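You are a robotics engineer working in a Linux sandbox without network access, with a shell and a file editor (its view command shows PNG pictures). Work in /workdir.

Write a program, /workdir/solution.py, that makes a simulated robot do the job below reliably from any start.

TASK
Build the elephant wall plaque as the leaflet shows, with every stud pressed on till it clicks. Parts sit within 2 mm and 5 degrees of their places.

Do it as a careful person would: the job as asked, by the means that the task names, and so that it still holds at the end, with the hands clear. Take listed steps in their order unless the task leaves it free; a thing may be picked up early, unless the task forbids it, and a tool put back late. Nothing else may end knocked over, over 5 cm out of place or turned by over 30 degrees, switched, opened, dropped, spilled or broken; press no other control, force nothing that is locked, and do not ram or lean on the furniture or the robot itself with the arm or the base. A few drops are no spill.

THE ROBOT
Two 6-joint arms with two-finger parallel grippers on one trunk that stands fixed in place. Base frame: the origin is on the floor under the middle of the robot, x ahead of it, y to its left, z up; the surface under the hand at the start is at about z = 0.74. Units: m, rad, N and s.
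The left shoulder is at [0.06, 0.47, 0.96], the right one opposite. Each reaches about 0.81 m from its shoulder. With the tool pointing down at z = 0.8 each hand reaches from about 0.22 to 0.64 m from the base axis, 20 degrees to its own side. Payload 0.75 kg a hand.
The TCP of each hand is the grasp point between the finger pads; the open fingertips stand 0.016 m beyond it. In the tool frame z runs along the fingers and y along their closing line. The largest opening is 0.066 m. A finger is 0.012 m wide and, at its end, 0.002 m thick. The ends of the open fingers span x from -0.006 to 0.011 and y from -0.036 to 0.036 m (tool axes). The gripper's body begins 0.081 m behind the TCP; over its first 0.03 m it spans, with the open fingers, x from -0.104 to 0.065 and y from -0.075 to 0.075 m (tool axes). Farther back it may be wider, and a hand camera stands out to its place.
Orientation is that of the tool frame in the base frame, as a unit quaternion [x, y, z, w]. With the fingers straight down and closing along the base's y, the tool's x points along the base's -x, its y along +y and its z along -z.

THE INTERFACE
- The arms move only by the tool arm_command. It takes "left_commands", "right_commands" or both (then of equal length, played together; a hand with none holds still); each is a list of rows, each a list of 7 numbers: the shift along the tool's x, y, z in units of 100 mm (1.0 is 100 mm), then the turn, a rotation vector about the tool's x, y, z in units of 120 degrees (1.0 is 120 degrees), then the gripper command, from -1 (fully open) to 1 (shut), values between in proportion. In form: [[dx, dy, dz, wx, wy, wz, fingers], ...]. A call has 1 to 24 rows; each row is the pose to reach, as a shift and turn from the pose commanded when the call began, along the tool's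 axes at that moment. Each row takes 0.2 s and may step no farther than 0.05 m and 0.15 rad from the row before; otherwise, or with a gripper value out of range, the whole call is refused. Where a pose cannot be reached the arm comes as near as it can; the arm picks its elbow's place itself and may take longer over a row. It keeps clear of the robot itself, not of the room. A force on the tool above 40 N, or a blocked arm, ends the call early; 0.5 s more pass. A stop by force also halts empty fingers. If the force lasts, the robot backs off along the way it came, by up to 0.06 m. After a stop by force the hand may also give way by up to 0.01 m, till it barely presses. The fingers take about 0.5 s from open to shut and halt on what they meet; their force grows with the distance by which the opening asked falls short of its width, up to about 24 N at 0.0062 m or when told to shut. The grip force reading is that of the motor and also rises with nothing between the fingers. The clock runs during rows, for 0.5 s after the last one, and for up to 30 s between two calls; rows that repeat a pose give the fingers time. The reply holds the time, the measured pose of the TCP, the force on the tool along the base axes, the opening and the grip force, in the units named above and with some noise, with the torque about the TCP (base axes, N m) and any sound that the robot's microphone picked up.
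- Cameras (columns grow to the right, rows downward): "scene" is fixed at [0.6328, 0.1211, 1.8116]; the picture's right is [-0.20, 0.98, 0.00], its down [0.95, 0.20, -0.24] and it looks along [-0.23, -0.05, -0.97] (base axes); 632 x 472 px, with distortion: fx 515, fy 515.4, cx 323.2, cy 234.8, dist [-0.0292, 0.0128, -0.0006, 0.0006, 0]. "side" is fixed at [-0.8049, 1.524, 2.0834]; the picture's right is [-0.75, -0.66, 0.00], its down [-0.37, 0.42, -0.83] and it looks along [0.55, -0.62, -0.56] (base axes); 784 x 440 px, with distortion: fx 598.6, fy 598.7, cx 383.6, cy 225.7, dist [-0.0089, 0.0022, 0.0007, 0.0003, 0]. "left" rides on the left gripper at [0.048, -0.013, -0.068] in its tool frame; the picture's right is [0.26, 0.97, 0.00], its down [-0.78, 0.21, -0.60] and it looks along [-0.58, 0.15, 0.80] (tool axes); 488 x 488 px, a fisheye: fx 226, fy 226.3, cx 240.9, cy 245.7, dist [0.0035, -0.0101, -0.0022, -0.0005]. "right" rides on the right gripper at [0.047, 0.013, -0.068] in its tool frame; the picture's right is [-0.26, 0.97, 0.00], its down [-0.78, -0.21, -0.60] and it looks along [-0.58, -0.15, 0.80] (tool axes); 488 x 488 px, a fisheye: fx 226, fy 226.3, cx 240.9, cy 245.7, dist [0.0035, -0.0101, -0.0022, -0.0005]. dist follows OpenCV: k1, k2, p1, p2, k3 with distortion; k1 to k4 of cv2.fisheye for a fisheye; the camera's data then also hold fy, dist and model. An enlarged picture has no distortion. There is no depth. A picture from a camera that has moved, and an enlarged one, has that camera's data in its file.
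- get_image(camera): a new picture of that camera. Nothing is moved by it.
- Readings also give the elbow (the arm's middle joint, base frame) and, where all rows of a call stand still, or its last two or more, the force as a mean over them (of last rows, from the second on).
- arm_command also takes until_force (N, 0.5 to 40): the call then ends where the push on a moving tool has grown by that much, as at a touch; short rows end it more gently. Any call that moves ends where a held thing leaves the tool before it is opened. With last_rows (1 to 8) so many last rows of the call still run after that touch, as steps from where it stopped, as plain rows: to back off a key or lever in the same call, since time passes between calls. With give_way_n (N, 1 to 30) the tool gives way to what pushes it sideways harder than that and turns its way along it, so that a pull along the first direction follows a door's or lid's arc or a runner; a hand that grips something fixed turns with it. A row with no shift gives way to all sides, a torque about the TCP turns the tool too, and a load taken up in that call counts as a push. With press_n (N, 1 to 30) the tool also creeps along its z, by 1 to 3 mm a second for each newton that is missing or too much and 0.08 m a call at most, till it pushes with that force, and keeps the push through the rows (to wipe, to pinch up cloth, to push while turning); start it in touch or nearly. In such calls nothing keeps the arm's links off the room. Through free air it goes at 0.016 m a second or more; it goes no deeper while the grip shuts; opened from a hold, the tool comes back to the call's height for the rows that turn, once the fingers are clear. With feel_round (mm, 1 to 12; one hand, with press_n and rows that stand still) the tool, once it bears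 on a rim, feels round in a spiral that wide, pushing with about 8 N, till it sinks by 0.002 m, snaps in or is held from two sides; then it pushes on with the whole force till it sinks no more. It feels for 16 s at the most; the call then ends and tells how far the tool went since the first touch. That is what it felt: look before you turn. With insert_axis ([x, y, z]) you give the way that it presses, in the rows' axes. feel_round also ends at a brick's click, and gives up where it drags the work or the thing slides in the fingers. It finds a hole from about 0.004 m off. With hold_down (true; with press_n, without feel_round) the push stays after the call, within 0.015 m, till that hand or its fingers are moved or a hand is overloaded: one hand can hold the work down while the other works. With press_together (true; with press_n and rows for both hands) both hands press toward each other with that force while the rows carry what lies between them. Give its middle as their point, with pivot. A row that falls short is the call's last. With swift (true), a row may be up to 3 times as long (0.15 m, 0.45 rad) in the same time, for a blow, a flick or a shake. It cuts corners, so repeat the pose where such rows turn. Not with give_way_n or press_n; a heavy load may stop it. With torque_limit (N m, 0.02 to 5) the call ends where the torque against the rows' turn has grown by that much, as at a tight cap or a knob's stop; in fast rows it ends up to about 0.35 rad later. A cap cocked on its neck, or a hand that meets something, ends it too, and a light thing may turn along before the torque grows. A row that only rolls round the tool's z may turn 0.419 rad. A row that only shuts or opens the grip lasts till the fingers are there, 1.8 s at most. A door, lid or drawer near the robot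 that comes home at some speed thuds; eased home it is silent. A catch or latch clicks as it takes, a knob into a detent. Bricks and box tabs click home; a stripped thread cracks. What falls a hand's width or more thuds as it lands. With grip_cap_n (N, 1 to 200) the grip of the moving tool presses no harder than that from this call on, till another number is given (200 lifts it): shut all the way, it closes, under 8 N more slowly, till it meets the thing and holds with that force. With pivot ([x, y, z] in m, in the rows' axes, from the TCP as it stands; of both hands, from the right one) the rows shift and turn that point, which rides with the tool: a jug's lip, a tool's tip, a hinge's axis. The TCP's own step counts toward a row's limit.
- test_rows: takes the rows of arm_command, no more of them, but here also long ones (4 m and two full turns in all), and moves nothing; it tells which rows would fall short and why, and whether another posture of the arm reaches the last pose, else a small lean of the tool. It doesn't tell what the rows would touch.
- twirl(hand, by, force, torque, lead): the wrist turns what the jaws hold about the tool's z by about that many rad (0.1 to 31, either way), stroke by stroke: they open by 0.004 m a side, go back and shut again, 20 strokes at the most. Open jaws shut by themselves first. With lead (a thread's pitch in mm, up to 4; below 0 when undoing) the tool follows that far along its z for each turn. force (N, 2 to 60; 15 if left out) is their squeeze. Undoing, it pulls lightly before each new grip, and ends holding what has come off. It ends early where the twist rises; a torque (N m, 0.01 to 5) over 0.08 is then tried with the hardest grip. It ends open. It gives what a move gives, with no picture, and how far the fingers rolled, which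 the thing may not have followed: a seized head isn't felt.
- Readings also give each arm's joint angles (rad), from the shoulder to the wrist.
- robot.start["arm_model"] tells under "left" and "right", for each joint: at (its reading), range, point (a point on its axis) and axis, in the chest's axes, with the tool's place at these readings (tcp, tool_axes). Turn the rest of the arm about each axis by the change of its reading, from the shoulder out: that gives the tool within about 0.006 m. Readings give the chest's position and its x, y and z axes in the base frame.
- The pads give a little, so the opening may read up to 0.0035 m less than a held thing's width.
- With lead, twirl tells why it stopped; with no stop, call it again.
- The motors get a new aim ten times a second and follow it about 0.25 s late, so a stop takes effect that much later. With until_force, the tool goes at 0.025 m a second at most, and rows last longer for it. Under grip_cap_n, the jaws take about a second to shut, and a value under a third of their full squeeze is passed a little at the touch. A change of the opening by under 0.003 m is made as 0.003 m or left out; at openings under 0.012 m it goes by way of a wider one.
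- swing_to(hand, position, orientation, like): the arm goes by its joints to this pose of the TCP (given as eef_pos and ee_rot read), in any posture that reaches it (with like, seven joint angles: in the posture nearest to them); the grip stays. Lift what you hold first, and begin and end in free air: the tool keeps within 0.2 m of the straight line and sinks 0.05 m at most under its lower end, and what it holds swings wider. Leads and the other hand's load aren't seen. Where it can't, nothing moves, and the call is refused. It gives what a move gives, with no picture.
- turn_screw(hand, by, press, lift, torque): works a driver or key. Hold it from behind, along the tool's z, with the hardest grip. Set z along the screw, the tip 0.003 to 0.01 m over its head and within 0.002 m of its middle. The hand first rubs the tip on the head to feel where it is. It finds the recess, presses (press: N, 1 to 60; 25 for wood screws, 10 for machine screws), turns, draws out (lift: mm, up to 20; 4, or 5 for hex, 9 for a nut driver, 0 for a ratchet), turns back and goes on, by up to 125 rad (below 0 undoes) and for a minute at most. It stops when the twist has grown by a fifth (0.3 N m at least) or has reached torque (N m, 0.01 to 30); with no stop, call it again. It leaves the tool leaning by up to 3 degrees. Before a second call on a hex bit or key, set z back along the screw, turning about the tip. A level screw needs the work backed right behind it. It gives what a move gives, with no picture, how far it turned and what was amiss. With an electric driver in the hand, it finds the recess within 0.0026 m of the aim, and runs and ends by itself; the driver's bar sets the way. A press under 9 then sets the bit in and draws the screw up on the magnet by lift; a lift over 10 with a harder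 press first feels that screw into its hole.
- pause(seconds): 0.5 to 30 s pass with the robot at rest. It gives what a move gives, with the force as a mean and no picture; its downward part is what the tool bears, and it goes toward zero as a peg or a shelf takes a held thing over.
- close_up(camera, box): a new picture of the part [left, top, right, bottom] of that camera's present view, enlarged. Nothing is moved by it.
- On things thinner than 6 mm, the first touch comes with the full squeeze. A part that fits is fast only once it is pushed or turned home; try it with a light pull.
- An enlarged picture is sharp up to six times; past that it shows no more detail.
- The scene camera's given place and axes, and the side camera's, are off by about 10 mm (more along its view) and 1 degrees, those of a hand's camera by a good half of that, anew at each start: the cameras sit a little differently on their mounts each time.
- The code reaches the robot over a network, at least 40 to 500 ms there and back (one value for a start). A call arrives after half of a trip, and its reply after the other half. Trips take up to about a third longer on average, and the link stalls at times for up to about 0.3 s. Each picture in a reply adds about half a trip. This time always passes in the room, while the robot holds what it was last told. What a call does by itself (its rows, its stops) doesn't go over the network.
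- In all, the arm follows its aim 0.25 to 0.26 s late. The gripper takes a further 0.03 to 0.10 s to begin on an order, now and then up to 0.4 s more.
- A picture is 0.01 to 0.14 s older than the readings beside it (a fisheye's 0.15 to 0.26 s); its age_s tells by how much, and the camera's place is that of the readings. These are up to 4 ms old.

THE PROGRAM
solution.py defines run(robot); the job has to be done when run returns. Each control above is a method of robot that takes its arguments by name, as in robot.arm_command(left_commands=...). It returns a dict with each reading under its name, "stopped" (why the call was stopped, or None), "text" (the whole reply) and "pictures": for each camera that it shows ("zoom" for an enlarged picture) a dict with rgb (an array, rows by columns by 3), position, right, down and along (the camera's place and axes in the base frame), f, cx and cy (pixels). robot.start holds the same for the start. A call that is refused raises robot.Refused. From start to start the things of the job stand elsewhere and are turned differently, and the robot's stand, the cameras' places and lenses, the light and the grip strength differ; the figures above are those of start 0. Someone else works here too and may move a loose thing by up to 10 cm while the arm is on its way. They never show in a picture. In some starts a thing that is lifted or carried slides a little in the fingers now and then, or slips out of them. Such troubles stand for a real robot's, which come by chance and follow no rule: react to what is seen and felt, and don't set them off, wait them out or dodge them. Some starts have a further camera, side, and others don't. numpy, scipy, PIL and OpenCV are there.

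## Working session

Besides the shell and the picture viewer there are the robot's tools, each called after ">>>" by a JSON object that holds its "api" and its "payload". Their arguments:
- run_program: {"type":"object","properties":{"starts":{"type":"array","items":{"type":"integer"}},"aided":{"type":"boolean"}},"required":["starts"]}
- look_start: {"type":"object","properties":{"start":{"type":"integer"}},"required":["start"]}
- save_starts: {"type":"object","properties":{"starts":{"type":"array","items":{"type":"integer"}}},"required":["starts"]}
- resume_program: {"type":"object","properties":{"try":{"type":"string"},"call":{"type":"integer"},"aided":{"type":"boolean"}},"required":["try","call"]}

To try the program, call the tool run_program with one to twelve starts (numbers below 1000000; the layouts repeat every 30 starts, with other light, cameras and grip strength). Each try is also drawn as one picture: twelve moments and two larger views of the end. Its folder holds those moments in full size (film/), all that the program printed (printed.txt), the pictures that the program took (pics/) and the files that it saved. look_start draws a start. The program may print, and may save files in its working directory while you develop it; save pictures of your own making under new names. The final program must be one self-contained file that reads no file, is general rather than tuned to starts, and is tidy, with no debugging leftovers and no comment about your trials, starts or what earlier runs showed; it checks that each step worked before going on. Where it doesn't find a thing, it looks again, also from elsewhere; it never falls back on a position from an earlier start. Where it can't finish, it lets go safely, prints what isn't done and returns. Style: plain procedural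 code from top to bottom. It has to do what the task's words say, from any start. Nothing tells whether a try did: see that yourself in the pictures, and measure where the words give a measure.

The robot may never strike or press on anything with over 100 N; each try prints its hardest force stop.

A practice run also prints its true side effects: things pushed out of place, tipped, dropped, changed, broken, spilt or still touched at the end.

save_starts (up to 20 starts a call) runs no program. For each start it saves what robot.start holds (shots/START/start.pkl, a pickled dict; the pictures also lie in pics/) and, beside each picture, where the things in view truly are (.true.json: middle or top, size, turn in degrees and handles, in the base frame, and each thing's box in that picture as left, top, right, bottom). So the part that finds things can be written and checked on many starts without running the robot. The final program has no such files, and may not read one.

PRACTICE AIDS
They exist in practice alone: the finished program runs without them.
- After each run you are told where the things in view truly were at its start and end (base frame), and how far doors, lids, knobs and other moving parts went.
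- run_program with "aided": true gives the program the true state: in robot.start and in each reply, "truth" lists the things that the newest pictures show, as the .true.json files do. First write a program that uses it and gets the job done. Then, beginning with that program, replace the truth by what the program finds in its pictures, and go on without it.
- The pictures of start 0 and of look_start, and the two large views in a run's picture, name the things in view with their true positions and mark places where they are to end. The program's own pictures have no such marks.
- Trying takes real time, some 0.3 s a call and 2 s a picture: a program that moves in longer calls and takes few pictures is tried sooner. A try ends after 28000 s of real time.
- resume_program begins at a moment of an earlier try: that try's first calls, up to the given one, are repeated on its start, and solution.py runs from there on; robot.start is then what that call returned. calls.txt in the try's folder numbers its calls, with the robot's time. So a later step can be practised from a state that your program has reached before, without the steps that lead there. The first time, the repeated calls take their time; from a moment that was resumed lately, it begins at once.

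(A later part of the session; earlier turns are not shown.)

```bash
cd /workdir && cat src/s2_vision.py src/s3_kin.py
```

```text
# ---------------------------------------------------------------- measuring in pictures

BLURS = 0.1 * 2 ** (np.arange(14) / 2)      # the blurs (mm) at which a model's profiles are kept
SPACINGS = 0.05 + 0.5 * BLURS               # the spacing of a profile's samples at each blur
HALF = 6                                    # a profile has this many samples to each side
WINDOW = np.hanning(2 * HALF + 5)[2:-2] / np.hanning(2 * HALF + 5)[2:-2].sum()


def project(picture, points):
    """Pixels of points given in the camera's frame."""
    x, y, z = np.moveaxis(points, -1, 0)
    k = picture.get("dist")
    if picture.get("model") == "fisheye":
        r = np.hypot(x, y) + 1e-9
        t = np.arctan2(r, z)
        scale = t * (1 + k[0] * t ** 2 + k[1] * t ** 4 + k[2] * t ** 6 + k[3] * t ** 8) / r
        scale = np.where(t < 1.3, scale, 1e3)
    else:
        scale = 1 / np.maximum(z, 1e-3)
        if k is not None:
            r2 = np.minimum((x * x + y * y) * scale ** 2, 1.5)
            scale = scale * (1 + k[0] * r2 + k[1] * r2 ** 2)
    pixels = np.stack([x * scale * picture["f"] + picture["cx"],
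                       y * scale * picture.get("fy", picture["f"]) + picture["cy"]], -1)
    return np.clip(pixels - 0.25 * (picture.get("model") == "fisheye"), -9999, 9999)


def within(picture, pixels, margin=2):
    height, width = picture["rgb"].shape[:2]
    inside = (pixels > margin).all(-1) & (pixels[..., 0] < width - 1 - margin) & (pixels[..., 1] < height - 1 - margin)
    if picture.get("model") == "fisheye":
        inside &= norm(pixels - [width / 2, height / 2], axis=-1) < 0.485 * width
    return inside


def sample(image, pixels):
    return cv2.remap(image, pixels.astype(np.float32), None, cv2.INTER_CUBIC, borderMode=cv2.BORDER_REPLICATE)


def blurred(picture, blur):
    if blur not in picture:
        picture[blur] = cv2.GaussianBlur(picture["rgb"].astype(np.float32), (0, 0), blur)
    return picture[blur]


def prepare(model):
    """Paints a model and keeps, for sites along all its marks, the colour profile across the mark."""
    grain, low = model["grain"], model["line"].min(0) - 30
    width, height = np.ceil((np.ptp(model["line"], axis=0) + 60) / grain).astype(int)
    canvas = np.full((height, width, 3), model.get("around", model["colour"]), np.uint8)
    dots, lengthwise = model.get("dots", (np.zeros((0, 2)), np.zeros((0, 2))))
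    for colour, shape, stroke in ([(model["colour"], model["line"], 0)] + model["marks"]
                                  + [(YELLOW, circle(dot, 1.0), 0) for dot in dots]):
        corners = [np.round((shape - low) / grain * 16).astype(np.int32)]
        if stroke:
            cv2.polylines(canvas, corners, True, colour, round(stroke / grain) - 1, cv2.LINE_8, 4)
        else:
            cv2.fillPoly(canvas, corners, colour, cv2.LINE_8, 4)
    sites, normals = [], []
    for colour, shape, stroke in model["marks"]:
        points, across = walk(shape, model["step"])
        for side in ((-0.5, 0.5) if stroke > 1 else (0,)):
            sites.append(points + side * stroke * across)
            normals.append(across)
    sites, first = np.unique(np.vstack(sites), axis=0, return_index=True)
    normals = np.vstack([np.vstack(normals)[first], lengthwise, lengthwise])
    repeating = np.arange(len(normals)) >= len(sites)
    sites = np.vstack([sites, dots - lengthwise, dots + lengthwise])
    profiles, channels = [], []
    for blur, step in zip(BLURS, SPACINGS):
        while blur > 3 * grain:
            canvas, grain = cv2.pyrDown(canvas), 2 * grain
        offsets = np.arange(-HALF, HALF + 1) * step
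        image = cv2.GaussianBlur(canvas, (0, 0), 0.95 * blur / grain)
        cuts = sample(image, (sites[:, None] + offsets[:, None] * normals[:, None] - low) / grain).astype(float)
        cuts -= np.einsum("nlc,l->nc", cuts, WINDOW)[:, None]
        channels.append(np.einsum("nlc,l->nc", cuts ** 2, WINDOW).argmax(1))
        profiles.append(cuts[np.arange(len(sites)), :, channels[-1]])
    model.update(sites=lifted(sites), normals=lifted(normals), repeating=repeating,
                 profiles=np.array(profiles), channels=np.array(channels))


def match(model, picture, T, blur, reach):
    """Slides each site's profile along its normal.  T is the model's pose in the camera's frame."""
    sites, normals = model["sites"], model["normals"]
    pixels, size = pixel_sizes(picture, T, sites, normals)
    level = np.round(2 * np.log2(np.maximum(size, 1e-3) * np.hypot(blur, 1.0) / BLURS[0])).astype(int)
    aliased = model["repeating"] & ((reach > 4) | (level > 6))
    use = np.flatnonzero(within(picture, pixels, 5) & (level < len(BLURS)) & ~aliased)
    level = np.maximum(level[use], 0)
    template = model["profiles"][level, use]
    contrast = np.sqrt(template ** 2 @ WINDOW)
    keep = contrast > 4
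    use, level, template, contrast = use[keep], level[keep], template[keep], contrast[keep]
    if len(use) < 8:
        return None
    sites, normals, step = sites[use], normals[use], SPACINGS[level]
    offsets = np.arange(-HALF - reach, HALF + reach + 1) * step[:, None]
    pixels = project(picture, carry(T, sites[:, None] + offsets[..., None] * normals[:, None]))
    cuts = sample(blurred(picture, blur), pixels)[np.arange(len(use)), :, model["channels"][level, use]]
    cuts = np.lib.stride_tricks.sliding_window_view(cuts, 2 * HALF + 1, axis=1)
    spread = np.maximum(cuts ** 2 @ WINDOW - (cuts @ WINDOW) ** 2, 0) + (0.12 * contrast[:, None]) ** 2 + 1
    scores = np.einsum("nkl,nl->nk", cuts, template * WINDOW) / np.sqrt(spread) / contrast[:, None]
    scores *= within(picture, pixels[:, HALF:-HALF], 4)
    return {"use": use, "scores": scores, "step": step, "size": size[use], "slopes": slopes(T, sites, normals)}


def likeness(picture, colour):
    """How well each pixel has this hue, from 0 (grey, or another hue) to 1.  For black: how dark it is."""
    if colour not in picture:
        rgb = blurred(picture, 0.5) + 1
        if colour == BLACK:
            like = 1.25 - rgb.max(-1) / np.percentile(rgb.max(-1), 70) * 1.25
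        else:
            hue = np.divide(colour, sum(colour))
            like = 1 - norm(rgb / rgb.sum(-1, keepdims=True) - hue, axis=-1) / norm(hue - 1 / 3)
        picture[colour] = np.clip(like, 0, 1).astype(np.float32)
    return picture[colour]


def match_outline(model, picture, T, blur, reach):
    """Seeks the edge of a thing's colour: at its top or at its foot, whichever the camera sees outermost."""
    eye, rims, normals = inv(T)[:3, 3], model["rims"], model["outward"]
    seen = (rims - eye) * eye[2] / (eye[2] - rims[..., 2:])
    sites = rims[(seen * normals).sum(-1).argmax(0), np.arange(len(normals))]
    pixels, size = pixel_sizes(picture, T, sites, normals)
    use = np.flatnonzero(within(picture, pixels, 5) & (size < 5))
    if len(use) < 8:
        return None
    sites, normals, size = sites[use], normals[use], size[use]
    step = np.maximum(size, 0.15) * blur / 2
    offsets = np.arange(-3 - reach, 4 + reach) * step[:, None]
    pixels = project(picture, carry(T, sites[:, None] + offsets[..., None] * normals[:, None]))
    cuts = sample(likeness(picture, model["colour"]), pixels)
    fall = np.lib.stride_tricks.sliding_window_view(cuts, 7, axis=1) @ np.array([2, 3, 2, 0, -2, -3, -2]) / 7
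    scores = np.tanh(3.5 * fall) * within(picture, pixels[:, 3:-3], 4)
    return {"use": use, "scores": scores, "step": step, "size": size, "slopes": slopes(T, sites, normals)}


def match_rings(model, picture, T, blur, reach):
    """Seeks a stud's rings as steps of any colour: its sides mirror what is round it."""
    sites, normals, eye = model["sites"], model["normals"], inv(T)[:3, 3]
    pixels, size = pixel_sizes(picture, T, sites, normals)
    facing = ((eye - sites) * normals).sum(1) / (eye[2] - sites[:, 2])
    use = np.flatnonzero(within(picture, pixels, 5) & (size < 1) & (facing > np.where(sites[:, 2] < -5, 0.06, -0.7)))
    if len(use) < 8:
        return None
    sites, normals, step = sites[use], normals[use], size[use] * blur / 2
    offsets = np.arange(-3 - reach, 4 + reach) * step[:, None]
    pixels = project(picture, carry(T, sites[:, None] + offsets[..., None] * normals[:, None]))
    cuts = np.sqrt(np.maximum(sample(blurred(picture, blur), pixels), 0) + 8)
    fall = norm(np.lib.stride_tricks.sliding_window_view(cuts, 7, axis=1) @ np.array([1, 2, 2, 0, -2, -2, -1]) / 5, axis=-1)
    scores = fall / (fall + 0.06) * within(picture, pixels[:, 3:-3], 4)
    return {"use": use, "scores": scores, "step": step, "size": size[use], "slopes": slopes(T, sites, normals)}


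def pixel_sizes(picture, T, sites, normals):
    """The sites' pixels, and how many mm along each normal a pixel spans."""
    pixels = project(picture, carry(T, sites))
    across = project(picture, carry(T, sites + 0.1 * normals)) - pixels
    along = project(picture, carry(T, sites + 0.1 * np.cross(normals, (0, 0, 1)))) - pixels
    return pixels, 0.1 * norm(along, axis=1) / (np.abs(across[:, 0] * along[:, 1] - across[:, 1] * along[:, 0]) + 1e-9)


def slopes(T, sites, normals):
    """How far each site seems to move along its normal for a small twist of the model."""
    rays = sites - inv(T)[:3, 3]
    pull = normals.copy()
    pull[:, 2] = -(normals * rays).sum(1) / rays[:, 2]
    return np.c_[pull, np.cross(sites, pull)]


def peaks(found, nearness):
    """The offset (mm) and the score of each site's best match, near ones preferred."""
    scores = found["scores"]
    reach = scores.shape[1] // 2
    left, middle, right = scores[:, :-2], scores[:, 1:-1], scores[:, 2:]
    merit = np.where((middle >= left) & (middle >= right), middle, -1) - nearness * np.abs(np.arange(1 - reach, reach))
    rows, best = np.arange(len(scores)), merit.argmax(1)
    a, b, c = left[rows, best], middle[rows, best], right[rows, best]
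    offset = best + 1 - reach + np.clip(0.5 * (a - c) / np.minimum(a - 2 * b + c, -1e-6), -0.5, 0.5)
    return offset * found["step"], np.where(merit[rows, best] > -1, b, 0)


def refine(model, pictures, T, stages, prior=None, matcher=match):
    """Fits a model's pose to a picture, or to a list of them.  A stage is (blur, reach).

    prior is (pose, the spread of each part of a twist from it).  The result has the pose T, the number
    and share of the sites that agree with it, and its covariance."""
    pictures = pictures if isinstance(pictures, list) else [pictures]
    fit = {"T": T, "count": 0, "share": 0.0, "cov": np.eye(6) * 1e4}
    for blur, reach in stages:
        found = [f for f in (matcher(model, picture, inv(picture["pose"]) @ T, blur, reach) for picture in pictures) if f]
        if not found:
            return dict(fit, count=0, share=0.0)
        offset, score = np.hstack([peaks(f, 0.15 / reach) for f in found])
        unit = np.concatenate([np.maximum(f["size"] * np.hypot(blur, 1), 0.12) for f in found])
        rows, offset = np.vstack([f["slopes"] for f in found]) / unit[:, None], offset / unit
        trust = np.clip((score - 0.55) / 0.35, 0, 1)
        stiff = 1 / np.square(prior[1] if prior else (50, 50, 50, 0.3, 0.3, 0.3))
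        home = untwist(inv(T) @ prior[0]) if prior else np.zeros(6)
        change = np.zeros(6)
        for scale in np.geomspace(0.4 * reach, 0.35, 8):
            weight = trust / (1 + ((offset - rows @ change) / scale) ** 2 / 2) ** 2
            normal = rows.T @ (rows * weight[:, None]) + np.diag(stiff)
            change = np.linalg.solve(normal, rows.T @ (weight * offset) + stiff * home)
        T = T @ twist(change)
        good = (np.abs(offset - rows @ change) < 0.8) & (score > 0.7)
        fit = {"T": T, "count": int(good.sum()), "share": good.mean(), "cov": inv(normal)}
        fit["good"] = np.concatenate([f["use"] for f in found])[good]  #D
    return fit


def most(fits):
    return max(fits, key=lambda fit: fit["count"])


# ---------------------------------------------------------------- the arms' geometry

JOINTS = [0, 1, 3, 4, 5, 6]             # the third of the seven readings is no joint
DOWN = np.diag([-1.0, 1.0, -1.0])       # the tool pointing down, its camera toward the robot
TIP = np.array([1.5, 0, 16])            # midway between the fingers' ends, in the tool frame
WRIST = np.array([0, 0, -200])
STIFFNESS = np.array([43, 265, 227, 10.4, 37, 10.4]) * 1000     # of the joints, in N mm a radian
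STRETCH = 592                           # the farthest the wrist goes from the shoulder
BEND = 0.3                              # the least it is bent


def read_chain(start, hand):
    """An arm's joints and tool as the robot tells them."""
    model = start["arm_model"][hand]
    chest = pose(np.array(start["chest axes"]).T, 1000 * np.array(start["chest position"]))
    axes = np.array(model["axis"])[JOINTS] @ chest[:3, :3].T
    tool = pose(Rotation.from_matrix(np.array(model["tool_axes"]).T).as_matrix(), 1000 * np.array(model["tcp"]))
    return {"at": np.array(model["at"])[JOINTS], "range": np.array(model["range"])[JOINTS],
            "points": carry(chest, 1000 * np.array(model["point"])[JOINTS]),
            "axes": axes / norm(axes, axis=1)[:, None], "tool": chest @ tool}


def read_tool(reply, hand):
    return pose(Rotation.from_quat(reply[hand + "_ee_rot"]).as_matrix(), 1000 * np.array(reply[hand + "_eef_pos"]))


def read_camera(picture):
    axes = np.array([picture["right"], picture["down"], picture["along"]]).T
    return pose(Rotation.from_matrix(axes).as_matrix(), 1000 * np.array(picture["position"]))


def forward(chain, q):
    """The tool's pose at joint angles q, and the 6 x 6 Jacobian of its shift and turn."""
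    T, points, axes = np.eye(4), np.zeros((6, 3)), np.zeros((6, 3))
    for k in range(6):
        points[k], axes[k] = carry(T, chain["points"][k]), T[:3, :3] @ chain["axes"][k]
        turn = cv2.Rodrigues(chain["axes"][k] * (q[k] - chain["at"][k]))[0]
        T = T @ pose(turn, chain["points"][k] - turn @ chain["points"][k])
    T = T @ chain["tool"]
    return T, np.vstack([np.cross(axes, T[:3, 3] - points).T, axes.T])


def gap(T, goal):
    """The shift and the turn, both along the base's axes, that lead from T to goal."""
    return np.r_[goal[:3, 3] - T[:3, 3], Rotation.from_matrix(goal[:3, :3] @ T[:3, :3].T).as_rotvec()]


def solve(chain, goal, q):
    """The joint angles near q that bring the tool to goal."""
    for _ in range(20):
        T, jacobian = forward(chain, q)
        step = np.linalg.solve(jacobian.T @ jacobian + 1e-5 * np.eye(6), jacobian.T @ gap(T, goal))
        q = q + step / max(1, np.abs(step).max() / 0.3)
        if np.abs(step).max() < 1e-5:
            break
    return q


def stretch(chain, T):
    return norm(carry(T, WRIST) - chain["points"][1])


def drawn_in(chain, T, limit=STRETCH):
    """The pose, shifted level toward the shoulder if the wrist would be farther from it than limit."""
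    out = carry(T, WRIST) - chain["points"][1]
    share = min(1, np.sqrt(max(limit ** 2 - out[2] ** 2, 1)) / norm(out[:2]))
    return flat(*(share - 1) * out[:2]) @ T


def wrist_bends(chain, poses):
    """For poses of the tool: the forearm's direction, the elbow's axis and how far the wrist bends down about it."""
    out = poses[:, :3, :3] @ WRIST + poses[:, :3, 3] - chain["points"][1]
    bearing = np.arctan2(out[:, 1], out[:, 0])
    slope = np.arctan2(out[:, 2], norm(out[:, :2], axis=1)) - np.arccos(np.minimum(norm(out, axis=1), 600) / 606)
    forearm = np.c_[np.cos(bearing) * np.cos(slope), np.sin(bearing) * np.cos(slope), np.sin(slope)]
    hinge, along = np.c_[-np.sin(bearing), np.cos(bearing), 0 * bearing], poses[:, :3, 2]
    return forearm, hinge, np.arctan2((np.cross(forearm, along) * hinge).sum(1), (forearm * along).sum(1))


def kept_bent(chain, T):
    """The pose, tipped inward where the wrist would be so straight that it might flip over."""
    _, hinge, bend = wrist_bends(chain, T[None])
    return pose(cv2.Rodrigues(hinge[0] * max(0, BEND - bend[0]))[0] @ T[:3, :3], T[:3, 3])


def posture(chain, goal):
    """The joint angles for a pose, elbow up and wrist bent down."""
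    out = carry(goal, WRIST) - chain["points"][1]
    bearing, rise = np.arctan2(out[1], out[0]), np.arctan2(out[2], norm(out[:2]))
    bend, sign = np.arccos(min(norm(out), 600) / 606), np.sign(chain["axes"][0, 2])
    shoulder, elbow = np.pi / 2 - rise - bend - 0.197, 2 * bend + 0.197
    roll = bearing - np.arctan2(-goal[0, 1], goal[1, 1])
    q = solve(chain, goal, np.array([sign * bearing, shoulder, elbow, 0, np.pi - shoulder - elbow, sign * roll]))
    return np.r_[q[:5], (q[5] + np.pi) % (2 * np.pi) - np.pi]


def line(chain, q, goal):
    """Joint angles along a straight line to goal.  The tool turns about the vertical, so its load stays level."""
    start, change = forward(chain, q)[0], posture(chain, kept_bent(chain, goal)) - q
    turn = goal[:3, :3] @ start[:3, :3].T
    spin = np.arctan2(turn[1, 0] - turn[0, 1], turn[0, 0] + turn[1, 1])
    spin += 2 * np.pi * np.round((np.sign(chain["axes"][0, 2]) * (change[0] - change[5]) - spin) / (2 * np.pi))
    lean = Rotation.from_matrix(flat(yaw=-spin)[:3, :3] @ turn).as_rotvec()
    shift = goal[:3, 3] - start[:3, 3]
    count = int(max(np.hypot(spin, norm(lean)) / 0.11, norm(shift) / 25)) + 1
    path = []
    for share in np.arange(1, count + 1) / count:
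        rotation = flat(yaw=share * spin)[:3, :3] @ cv2.Rodrigues(share * lean)[0] @ start[:3, :3]
        T = kept_bent(chain, pose(rotation, start[:3, 3] + share * shift))
        q = solve(chain, drawn_in(chain, T, STRETCH + 6), q)
        path.append(q)
    return path


def leaning(place, yaw=0, lean=0):
    """The tool at a place, turned by yaw.  A lean above 0 points it outward and lowers the camera's side."""
    return flat(*place, yaw) @ twist(np.array([0, 0, 0, 0, -lean, 0])) @ pose(DOWN)
```

```bash
cd /workdir && cat src/s4_move.py
```

```text
# ---------------------------------------------------------------- moving

ARMS = {}       # for each hand: its chain as told and as calibrated, its camera, its readings and its last command
SHUNNED = {}    # for a kind of thing and a hand: an added cost for each grasp, after a trouble
WORK = {
    "plaque": None,             # its pose
    "loose": [],                # the things that are yet to be fitted
    "fitted": [],               # kinds and their places on the plaque
    "clicks": 0,                # how many were heard
    "doubt": None,              # a place that needs another look
}


def set_up(robot):
    for hand in ("left", "right"):
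        chain = read_chain(robot.start, hand)
        mount = inv(read_tool(robot.start, hand)) @ read_camera(robot.start["pictures"][hand])
        ARMS[hand] = {"hand": hand, "told": chain, "true": chain, "mount": mount, "camera": mount,
                      "lens": robot.start["pictures"][hand], "opening": 66, "way": np.zeros(6), "load": None, "thing": None}
    note(robot.start)
    for arm in ARMS.values():
        arm["aim"] = arm["q"] + sag(arm, arm["q"])[0]
    for model in KIT.values():
        if "marks" in model:
            prepare(model)


def note(reply):
    """Keeps a reply's readings.  The joint angles are coarse, so the tool's pose is blended into them."""
    for hand, arm in ARMS.items():
        q = np.array(reply[hand + "_joint angles"])[JOINTS]
        T, jacobian = forward(arm["told"], q)
        weights = 0.0007 / np.repeat([0.1, 0.0008], 3)
        rows, misses = jacobian * weights[:, None], gap(T, read_tool(reply, hand)) * weights
        arm["q"] = q + np.linalg.solve(rows.T @ rows + np.eye(6), rows.T @ misses)
        arm["width"], arm["push"] = 1000 * reply[hand + "_gripper_width"], reply[hand + "_ft_force"][2]
    WORK["clicks"] += any(sound in str(reply.get("heard", "")) for sound in ("snap", "click"))
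    if reply.get("heard"): dbg("HEARD", reply["heard"])  #D


def tool(arm):
    return forward(arm["true"], arm["q"])[0]


def sag(arm, q):
    """How far each joint's command has to lie beyond q for the arm's weight, and how far for its friction."""
    lever = -forward(arm["told"], q)[1][2, 1] / 500
    return (np.array([0, 9.8 - 29.4 * lever, -9, 0, 0, 0]) / 1000,
            np.array([5.5, 15.2 * lever - 2.8, 7, 2, 2.5, 4.5]) / 1000)


def play(robot, arm, aims):
    """Sends joint commands as rows, split where a step would be too long.  Returns the last reply."""
    path = [arm["aim"]]
    for aim in aims:
        step = gap(forward(arm["told"], path[-1])[0], forward(arm["told"], aim)[0])
        path += list(np.linspace(path[-1], aim, int(max(norm(step[:3]) / 42, norm(step[3:]) / 0.135)) + 2)[1:])
    for first in range(1, len(path), 24):
        base = inv(forward(arm["told"], arm["aim"])[0])
        steps = [untwist(base @ forward(arm["told"], aim)[0]) for aim in path[first:first + 24]]
        rows = [np.round(np.r_[v[:3] / 100, v[3:] / np.radians(120), 1 - arm["opening"] / 33], 5).tolist() for v in steps]
        reply = robot.arm_command(**{arm["hand"] + "_commands": rows})
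        note(reply)
        arm["aim"] = arm["q"] if reply["stopped"] else path[first:first + 24][-1]
        if reply["stopped"]:
            dbg("STOPPED", reply["stopped"])  #D
            break
    return reply


def move(robot, arm, *goals, rest=3):
    """Takes the tool along straight lines through these poses, and lets it come to rest."""
    path, aims = [arm["q"]], []
    for goal in goals:
        path += line(arm["true"], path[-1], goal)
    for before, q in zip(path, path[1:]):
        arm["way"] = np.clip(arm["way"] + (q - before) / 0.002, -1, 1)
        weight, friction = sag(arm, q)
        aims.append(q + weight + arm["way"] * friction)
    stopped = play(robot, arm, aims + aims[-1:] * rest)["stopped"]
    if stopped or np.abs(arm["q"] - path[-1]).max() > 0.3:
        raise RuntimeError(f"the {arm['hand']} arm didn't get to its goal ({stopped or 'it went astray'})")
    if rest:
        weight, friction = sag(arm, arm["q"])
        slack = np.clip(arm["aim"] - arm["q"] - weight, -friction - 0.008, friction + 0.008)
        arm["aim"] = arm["q"] + weight + 0.6 * slack + 0.4 * arm["way"] * friction


def nudge(robot, arm, shift):
    """Shifts the command without any turn, which the arm follows most truly."""
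    count = int(norm(shift) / 8) + 1
    start = forward(arm["told"], arm["aim"])[0]
    shift = start[:3, :3] @ forward(arm["true"], arm["aim"])[0][:3, :3].T @ shift
    aims = [solve(arm["told"], flat(*shift * (k + 1) / count) @ start, arm["aim"]) for k in range(count)]
    return play(robot, arm, aims + aims[-1:])


def ease(robot, arm):
    """Takes the push off whatever the tool bears on."""
    play(robot, arm, [arm["q"] + sag(arm, arm["q"])[0]] * 2)


def grip(robot, arm, opening):
    arm["opening"] = np.clip(opening, 0, 66)
    return play(robot, arm, [arm["aim"]] * 3)


def sink(robot, arm, goal, point, gates, room, force=7):
    """Lowers the tool to goal, or till the push reads force (N).  Returns the height that is left.

    It steers a point that rides with the tool.  A gate is a height at which something could be met;
    there the point has to be in line to within room."""
    waited = 0
    for _ in range(36):
        T, jacobian = forward(arm["true"], arm["q"])
        miss = carry(goal, point) - carry(T, point)
        height, miss = -miss[2], miss * [1, 1, 0]
        TRACE.append("%.1f/%.1f/%.0f" % (height, norm(miss), arm["push"]))  #D
        if height < 0.7 or arm["push"] > force + max(0, stretch(arm["true"], T) - 520) / 25:
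            break
        gate = max([gate for gate in gates if gate < height + 1], default=None)
        if gate is None:
            drop = min(height + 0.3, 7 if arm["push"] < 5 else 3)
        elif height > gate + 5:
            drop = min(height - gate - 3.5, 7)
        elif norm(miss) > room and waited < 9:
            drop, waited = 0.4 * (height > gate + 1.6), waited + 1
        else:
            drop = min(max(height - gate, 0) + 3, height + 0.3)
        if gates and height < max(gates) - 2:
            miss = miss * max(0, 1 - 0.4 / (norm(miss) + 1e-9))
        across = jacobian[:3, 0] / norm(jacobian[:3, 0])
        shift = np.clip(0.45 * miss, -3, 3) - [0, 0, drop]
        if abs(miss @ across) > 0.25:
            way = np.sign(miss @ across)
            shift += (way - arm["way"][0]) * 0.0039 * jacobian[:3, 0]
            arm["way"][0] = way
        if nudge(robot, arm, shift)["stopped"]:
            raise RuntimeError(f"the {arm['hand']} arm was stopped on its way down")
    dbg("sink s%.0f" % stretch(arm["true"], tool(arm)), " ".join(TRACE)); TRACE.clear()  #D
    return height


def bearing_on(arm, point, forces):
    """How far beyond its place each soft joint has to be commanded for these forces at a point of the tool."""
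    T, jacobian = forward(arm["true"], arm["q"])
    return np.asarray(forces) @ (jacobian[:3] + np.cross(jacobian[3:].T, T[:3, :3] @ point).T) / STIFFNESS


def wriggle(robot, arm, point):
    """Bears lightly on a point of the tool and leans to all sides, so that a hole slips over its pin's bevel."""
    slack = arm["q"] + sag(arm, arm["q"])[0]
    leans = np.vstack([circle((0, 0), 1.6, 14), np.zeros((2, 2))])
    before = carry(tool(arm), point)  #D
    play(robot, arm, list(slack + bearing_on(arm, point, lifted(leans, -10))))
    dbg("wriggle", carry(tool(arm), point) - before, arm["push"])  #D


def press(robot, arm, point, force, depth):
    """Pushes a point of the tool straight down, harder each time, till a click, this force (N) or this depth."""
    clicks, start, slack, sunk = WORK["clicks"], tool(arm), arm["aim"] - arm["q"], 0
    for push in np.arange(4, force + 8, 4):
        aim = solve(arm["true"], raised(start, -sunk), arm["q"]) + slack + bearing_on(arm, point, (0, 0, -push))
        reply = play(robot, arm, [aim] * 2)
        sunk = carry(start, point)[2] - carry(tool(arm), point)[2]
        TRACE.append("%.1f(%.1f,%.1f)%.0fN" % (sunk, *(carry(tool(arm), point) - carry(start, point))[:2], arm["push"]))  #D
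        if reply["stopped"] or WORK["clicks"] > clicks or arm["push"] > force or sunk > depth:
            break
    dbg("press", " ".join(TRACE)); TRACE.clear()  #D
    ease(robot, arm)


def travel(robot, arm, goal, rest=3):
    """Goes up, across and down to goal.  A wide turn is made over the near half of the table."""
    start, stops = tool(arm), []
    wide = norm(gap(start, goal)[3:]) > 0.5
    for T in (start, goal):
        T = raised(T, max(0, WORK["plaque"][2, 3] + 62 - carry(T, TIP)[2]))
        stops.append([T, flat(x=min(0, WORK["plaque"][0, 3] - 20 - T[0, 3]) * wide) @ T])
    way = [start] + stops[0] + stops[1][::-1] + [goal]
    move(robot, arm, *[T for before, T in zip(way, way[1:]) if T is goal or norm(gap(before, T)) > 2], rest=rest)


def flipped(arm):
    return arm["q"][4] < 0 or abs(arm["q"][3]) > 2


def park(robot, arm):
    """Takes a hand up and back to its own side, out of the other's way.  A wrist that has flipped is swung back."""
    home = leaning(arm["told"]["points"][1] * [1, 0.9, 0] + [240, 0, 950])
    if flipped(arm):
        nudge(robot, arm, np.array([0, 0, 100]))
        note(robot.swing_to(hand=arm["hand"], position=(home[:3, 3] / 1000).tolist(), orientation=[0, 1, 0, 0],
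                            like=np.insert(posture(arm["told"], home), 2, 0).tolist()))
        arm["aim"] = posture(arm["told"], home)
    elif norm(gap(tool(arm), home)[:3]) > 30:
        if WORK["plaque"] is None:
            move(robot, arm, home, rest=0)
        else:
            travel(robot, arm, home, rest=0)


def take_turn(robot, arm):
    for other in ARMS.values():
        if other is not arm:
            park(robot, other)
```

```bash
cd /workdir && cat src/s5_look.py
```

```text
# ---------------------------------------------------------------- looking

FAR_MARKS = [(4, 8), (3, 8), (2, 8), (1.4, 8)]
NEAR_MARKS = [(1.4, 8), (1, 8), (0.6, 6), (0.6, 4)]
CLOSE_MARKS = [(2, 6), (1, 6), (1, 4)]
OUTLINE = [(3, 10), (2, 6), (1.4, 4)]
RINGS = [(5, 6), (3, 6), (2, 4), (1.5, 3)]


def shoot(robot, arm):
    """A picture from a hand's camera, with the joint angles and the camera's true pose."""
    picture = robot.get_image(camera=arm["hand"])["pictures"][arm["hand"]]
    picture["q"] = arm["q"] = solve(arm["told"], read_camera(picture) @ inv(arm["mount"]), arm["q"])
    picture["pose"] = tool(arm) @ arm["camera"]
    return picture


def zoom(robot, arm, points):
    """An enlarged picture of these points from a hand's camera."""
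    pixels = project(arm["lens"], carry(inv(tool(arm) @ arm["camera"]), points))
    middle = np.clip((pixels.min(0) + pixels.max(0)) / 2, 60, 428)
    half = np.clip(np.ptp(pixels, axis=0).max() / 2 + 10, 42, min(120, middle.min(), 487 - middle.max()))
    picture = robot.close_up(camera=arm["hand"], box=np.r_[middle - half, middle + half].astype(int).tolist())
    picture = picture["pictures"]["zoom"]
    told = forward(arm["told"], arm["q"])[0] @ arm["mount"]
    picture["pose"] = tool(arm) @ arm["camera"] @ inv(told) @ read_camera(picture)
    return picture


def overhead(picture, centre, radius, step):
    """A square of level ground round centre: its points, their pixels and which of them the picture shows."""
    span = np.arange(-radius, radius + step, step)
    points = lifted(np.stack(np.meshgrid(span, span), -1)) + centre
    pixels = project(picture, carry(inv(picture["pose"]), points))
    return points, pixels, within(picture, pixels)


def summits(scores, least, count):
    """The rows and columns of the highest local maxima."""
    found = np.argwhere((scores >= cv2.dilate(scores, np.ones((13, 13)))) & (scores > least))
    return [tuple(at) for at in sorted(found, key=lambda at: -scores[tuple(at)])[:count]]


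def seek_plaque(picture, height):
    """The plaque's pose as told by its two teal flowers and its border, or None."""
    points, pixels, shown = overhead(picture, (420, 0, height), 500, 2.0)
    teal = cv2.blur(sample(likeness(picture, TEAL), pixels) * shown, (13, 13))
    flowers = [points[at] for at in summits(teal, 0.08, 6)]
    fits = []
    for one in flowers:
        for other in flowers:
            if abs(norm(one - other) - np.hypot(236, 148)) < 35:
                T = flat(*(one + other) / 2, np.arctan2(*(one - other)[1::-1]) - np.arctan2(74, 118))
                fits.append(refine(KIT["plaque"], picture, T, FAR_MARKS + NEAR_MARKS[1:], (T, (20, 20, 20, 0.05, 0.05, 0.1))))
    best = max(fits, key=lambda fit: fit["count"], default=None)
    dbg("seek plaque", [f["count"] for f in fits])  #D
    return flat(*best["T"][:3, 3], yaw_of(best["T"])) if best and best["count"] > 250 else None


def find_plaque(robot):
    """Looks for the plaque with the hands parked, and then from several places above the table."""
    for arm in ARMS.values():
        park(robot, arm)
    height = 753 if WORK["plaque"] is None else WORK["plaque"][2, 3]
    for hand, place, yaw in (("left", (380, 180, 960), -1.4), ("right", (360, -60, 960), 1.4), ("left", (340, 60, 980), 0),
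                             ("left", (400, 320, 960), -1.4), ("right", (380, -240, 960), 1.4)):
        take_turn(robot, ARMS[hand])
        move(robot, ARMS[hand], raised(tool(ARMS[hand]), max(0, 900 - tool(ARMS[hand])[2, 3])), leaning(place, yaw))
        found = seek_plaque(shoot(robot, ARMS[hand]), height)
        if found is not None:
            return found
    raise RuntimeError("the plaque isn't to be seen")


def fit_arm(arm, views, tips):
    """Fits the joints' offsets, the camera's mount and the stand's place to views of the plaque and fingertips."""
    def corrected(x):
        stand = WORK["plaque"] @ twist(x[12:]) @ inv(WORK["plaque"])
        told = arm["told"]
        return dict(told, at=told["at"] - x[:6], points=carry(stand, told["points"]), tool=stand @ told["tool"],
                    axes=told["axes"] @ stand[:3, :3].T), arm["mount"] @ twist(x[6:12])

    def misses(x):
        chain, camera = corrected(x)
        found = [weight @ untwist(inv(forward(chain, q)[0] @ camera @ T) @ WORK["plaque"]) for q, T, weight in views]
        if tips is not None:
            found.append((carry(camera, tips) - TIP)[1:] / 0.1)
        return np.concatenate(found + [x / spread])

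    spread = np.r_[[0.05] * 6, [6] * 3, [0.012] * 3, 20, 20, 12, 0.008, 0.008, 0.08]
    result = least_squares(misses, np.zeros(18), x_scale=spread, loss="soft_l1")
    arm["true"], arm["camera"] = corrected(result.x)
    arm["x"] = result.x  #D
    return np.abs(result.fun[:6 * len(views)]).reshape(-1, 6).max(1)


def view_plaque(arm, picture):
    """A view for fit_arm: the joint angles, the plaque in the camera's frame and the weight of that."""
    picture["pose"] = forward(arm["true"], picture["q"])[0] @ arm["camera"]
    fit = refine(KIT["plaque"], picture, WORK["plaque"], FAR_MARKS + NEAR_MARKS[1:])
    weight = inv(np.linalg.cholesky(4 * fit["cov"] + np.diag(np.repeat([0.3, 0.001], 3) ** 2)))
    return fit["count"], (picture["q"], inv(picture["pose"]) @ fit["T"], weight)


def view_tips(arm, pictures):
    """Where the point between the open fingertips lies in the camera's frame."""
    sites = np.array([[x, side * (arm["width"] / 2 + 0.14), 0] for side in (1, -1) for x in np.linspace(-2, 5, 12)])
    model = {"colour": BLACK, "rims": sites[None], "outward": -np.sign(sites) * [0, 1, 0]}
    T, found = pose(DOWN @ np.diag([-1, -1, 1]), TIP), []
    for picture in pictures:
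        fit = refine(model, dict(picture, pose=arm["camera"]), T, OUTLINE, (T, (0.01, 3, 3, 1e-4, 1e-4, 1e-4)), match_outline)
        if fit["share"] > 0.8:
            found.append(carry(inv(arm["camera"]), fit["T"][:3, 3]))
    return np.median(found, axis=0) if len(found) > 2 else None


def calibrate(robot, arm):
    """Looks at the plaque from a round of poses and learns where the hand truly is."""
    take_turn(robot, arm)
    for attempt in range(3):
        middle, side = WORK["plaque"][:3, 3], np.sign(arm["told"]["points"][1, 1])
        bearing = np.arctan2(*(middle - arm["told"]["points"][1])[1::-1])
        pictures, views = [], []
        for out, across, height, roll, lean in ((-70, 0, 190, 0, 0), (-20, 70, 120, -70, 0), (0, 30, 110, -155, -20),
                                                (-90, 20, 130, -20, 10), (-20, -30, 100, 10, 20), (-20, -70, 110, 70, 0),
                                                (20, -10, 120, 150, -25), (0, 0, 95, 30, -10)):
            place = middle + carry(flat(yaw=bearing), (out, side * across, height))
            goal = drawn_in(arm["true"], leaning(place, bearing + side * np.radians(roll), np.radians(lean)), 570)
            travel(robot, arm, flat(x=min(0, middle[0] + 10 - goal[0, 3])) @ goal)
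            pictures.append(shoot(robot, arm))
            count, view = view_plaque(arm, pictures[-1])
            if count > 250:
                views.append(view)
                fit_arm(arm, views, None)
        seen = [view_plaque(arm, picture) for picture in pictures]
        WORK["plaque"] = WORK["plaque"] @ flat(yaw=np.pi)
        turned = [view_plaque(arm, picture) for picture in pictures]
        dbg("flip", sum(count for count, _ in seen), sum(count for count, _ in turned))  #D
        if sum(count for count, _ in turned) > sum(count for count, _ in seen):
            seen = turned
        else:
            WORK["plaque"] = WORK["plaque"] @ flat(yaw=np.pi)
        views = [view for count, view in seen if count > 250]
        if len(views) > 3:
            views = [view for view, miss in zip(views, fit_arm(arm, views, None)) if miss < 3]
        if len(views) >= 6 - attempt:
            fit_arm(arm, views, view_tips(arm, pictures))
            dbg("calibrate", arm["hand"], len(views), np.degrees(arm["x"][:6]).round(1), arm["x"][6:9].round(1), arm["x"][12:15].round(1))  #D
            return
        WORK["plaque"] = find_plaque(robot)
        take_turn(robot, arm)
    raise RuntimeError(f"the {arm['hand']} hand's camera can't make out the plaque")


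def watch_plaque(picture, spread=4.0):
    """Measures the plaque anew, within about spread of where it was.  Says whether enough of it is seen."""
    old = WORK["plaque"]
    prior = (old, np.array([1, 1, 0.4, 0.001, 0.001, 0.008]) * spread)
    fit = most(refine(KIT["plaque"], picture, old, stages, prior) for stages in (NEAR_MARKS[2:], FAR_MARKS + NEAR_MARKS[1:]))
    dbg("plaque", fit["count"], "%.2f" % fit["share"], deg(inv(old) @ fit["T"]), "sd", np.sqrt(np.diag(fit["cov"]))[:3])  #D
    picture["fit"] = ("plaque", fit)  #D
    if fit["count"] > 120:
        WORK["plaque"] = fit["T"]
    return fit["count"] > 120


def stencil(model, yaw, step):
    """Weights that sum a thing's own ground and take off a band round it, and its inlay if it has one."""
    half = int(norm(model["edge"], axis=1).max() / step) + 7
    inside = np.zeros((2 * half + 1, 2 * half + 1), np.uint8)
    corners = carry(flat(yaw=yaw), lifted(model["edge"]))[:, :2] / step + half
    cv2.fillPoly(inside, [np.round(16 * corners).astype(np.int32)], 1, shift=4)
    band = cv2.dilate(inside, np.ones((3, 3)), iterations=5) - cv2.dilate(inside, np.ones((3, 3)), iterations=2)
    if not model.get("inlay"):
        return inside / inside.sum() - band / band.sum()
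    disc = cv2.circle(np.zeros_like(inside), (half, half), int(model["inlay"] / step), 1, -1)
    return (inside - disc) / (inside - disc).sum() - 0.6 * band / band.sum() - 0.4 * disc / disc.sum()


def hints(picture, kind, centre, radius):
    """Places within radius of centre that look like this kind of thing: a score and the likeliest poses."""
    model = KIT[kind]
    points, pixels, shown = overhead(picture, (*centre[:2], WORK["plaque"][2, 3] + 1), radius + 50, 1.5)
    like = sample(likeness(picture, model["colour"]), pixels) * shown
    yaws = np.radians(np.arange(0, 360, 10)) if "marks" in model else [0]
    scores = np.array([cv2.filter2D(like, -1, stencil(model, yaw, 1.5)) for yaw in yaws])
    best = scores.max(0) * (norm(points[..., :2] - centre[:2], axis=-1) < radius)
    return [(best[at], [flat(*points[at], yaws[k]) for k in np.argsort(-scores[:, at[0], at[1]])[:4]])
            for at in summits(best, 0.25 if "marks" in model else 0.12, 8 if "marks" in model else 14)]


def seek(picture, kinds, centre, radius):
    """The things of these kinds that a picture shows lying flat within radius of centre."""
    found = []
    for kind in kinds:
        for score, poses in hints(picture, kind, centre, radius):
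            fit = most(refine(KIT[kind], picture, T, OUTLINE, (T, (8, 8, 4, 0.005, 0.005, 0.2)), match_outline) for T in poses)
            share = fit["count"] / len(KIT[kind]["outward"])
            if share > 0.65 and abs(fit["T"][2, 3] - poses[0][2, 3]) < 16:
                found.append({"kind": kind, "T": fit["T"], "merit": share * np.sqrt(score)})
    return found


def rim_near(picture, thing):
    """Points round a thing where grey borders on the table's wood: a tray's rim."""
    points, pixels, shown = overhead(picture, thing["T"][:3, 3], norm(KIT[thing["kind"]]["edge"], axis=1).max() + 40, 1.5)
    rgb = sample(blurred(picture, 0.5), pixels)
    bright = shown & (rgb.max(-1) > 0.55 * np.percentile(rgb.max(-1), 70))
    wood = (bright & (sample(likeness(picture, WOOD), pixels) > 0.55)).astype(np.uint8)
    for other in WORK["loose"]:
        cv2.fillPoly(wood, [((outline_of(other) - points[0, 0])[:, :2] / 1.5).astype(np.int32)], 0)
    grey = (np.ptp(rgb, axis=-1) < 0.2 * rgb.max(-1)).astype(np.uint8)
    wood, grey = (cv2.morphologyEx(mask, cv2.MORPH_OPEN, np.ones((8, 8))) for mask in (wood, grey))
    return points[bright & (grey & cv2.dilate(wood, np.ones((7, 7))) > 0)][::2]


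def outline_of(thing):
    return carry(thing["T"], lifted(KIT[thing["kind"]]["edge"]))


def covers(thing, point, margin=0):
    return cv2.pointPolygonTest(outline_of(thing)[:, :2].astype(np.float32), tuple(map(float, point[:2])), True) > -margin


def fitted():
    return [{"kind": kind, "T": WORK["plaque"] @ place, "merit": 9} for kind, place in WORK["fitted"]]


def distinct(things):
    """Of things that would overlap, keeps the likeliest.  A part counts for more than a stud, a black stud least."""
    kept, rank = fitted(), {"black stud": 0.5, "yellow stud": 1, "mirror stud": 1}
    for thing in sorted(things, key=lambda thing: -thing["merit"] * rank.get(thing["kind"], 1.5)):
        inner = 0.7 * outline_of(thing)[::4] + 0.3 * thing["T"][:3, 3]
        if not any(np.mean([covers(other, point) for point in inner]) > 0.3 for other in kept):
            kept.append(thing)
    return kept[len(WORK["fitted"]):]


def search(robot, arm, kinds, centre, radius):
    """Adds what the hand sees of these kinds to the loose things.  Studs are too small to tell unless enlarged."""
    picture = shoot(robot, arm)
    studs = [kind for kind in kinds if "radius" in KIT[kind]]
    WORK["loose"] = distinct(WORK["loose"] + seek(picture, [kind for kind in kinds if kind not in studs], centre, radius))
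    specks = sorted((hint for kind in studs for hint in hints(picture, kind, centre, radius)), key=lambda hint: -hint[0])
    specks = [poses[0][:3, 3] for score, poses in specks]
    for _ in range(5):
        specks = [p for p in specks if not any(covers(thing, p, 6) for thing in WORK["loose"] + fitted())]
        if not specks or not any(lacking(kind) for kind in studs):
            break
        near = np.array([p for p in specks if norm(p - specks[0]) < 100])
        middle = near[0] + np.clip((near.min(0) + near.max(0)) / 2 - near[0], -40, 40)
        closer = zoom(robot, arm, middle + lifted(circle((0, 0), 70)))
        WORK["loose"] = distinct(WORK["loose"] + seek(closer, studs, middle, 80))
        specks = [p for p in specks if norm(p - middle) > 60]


def lacking(kind):
    """Whether fewer things of this kind are known than the job needs."""
    known = [thing["kind"] for thing in WORK["loose"] + fitted()]
    return known.count(kind) < [step[0] for step in STEPS].count(kind)


def survey(robot, arm, strips, x=420):
    """Looks over strips of the table on an arm's side of the plaque for the things that aren't known."""
    side = np.sign(arm["told"]["points"][1, 1])
    for strip in strips:
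        kinds = [kind for kind in KIT if lacking(kind)]
        if kinds:
            take_turn(robot, arm)
            place = (x, WORK["plaque"][1, 3] + side * strip, WORK["plaque"][2, 3] + 190)
            travel(robot, arm, drawn_in(arm["true"], leaning(place, -side * 1.5)))
            search(robot, arm, kinds, tool(arm)[:3, 3], 380)
            dbg("survey", arm["hand"], strip, " ".join("%s%.2f" % (t["kind"][:3], t["merit"]) for t in WORK["loose"]))  #D


def measure(robot, arm, picture, kind, T, spread):
    """Fits a thing near the pose T in a picture and then in enlargements.  Returns its pose, or None."""
    model = KIT[kind]
    prior = (T, np.r_[spread[:5], 1e-4] if "radius" in model else spread)
    fit = refine(model, picture, T, OUTLINE, prior, match_outline)
    rims = carry(fit["T"] if fit["share"] > 0.4 else T, model["rims"].reshape(-1, 3))
    pixels = project(picture, carry(inv(picture["pose"]), rims))
    aside = norm(pixels - 243, axis=1)
    rims, pixels = (points[aside < max(165, aside.min() + 50)] for points in (rims, pixels))
    along = pixels[:, np.ptp(pixels, axis=0).argmax()]
    halves = along > (along.min() + along.max()) / 2
    zooms = [zoom(robot, arm, points) for points in ([rims[halves], rims[~halves]] if np.ptp(along) > 200 else [rims])]
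    fit = most(refine(model, zooms, start, [(6, 8), (3, 6), (2, 4)], prior, match_outline) for start in (T, fit["T"]))
    dbg("measure", kind, "outline", fit["count"], "%.2f" % fit["share"], deg(inv(T) @ fit["T"]))  #D
    if "marks" in model:
        fit = most(refine(model, zooms, start, CLOSE_MARKS, prior) for start in (T, fit["T"]))
    else:
        fit = refine(model, zooms, fit["T"], RINGS, prior, match_rings)
        for spot in np.vstack([circle((0, 0), radius, max(1, 6 * radius)) for radius in range(5)]):
            if fit["share"] < 0.8:
                fit = most([fit, refine(model, zooms, T @ flat(*spot), RINGS, prior, match_rings)])
    DBG[-1] += " lines %d %.2f %s" % (fit["count"], fit["share"], deg(inv(T) @ fit["T"]))  #D
    for z in zooms: z["fit"] = (kind, dict(fit, good=fit.get("good", []) if len(zooms) == 1 else []))  #D
    sure = fit["share"] > (0.35 if "marks" in model else 0.55) and fit["count"] > 0.25 * len(model["sites"])
    return fit["T"] if sure else None
```

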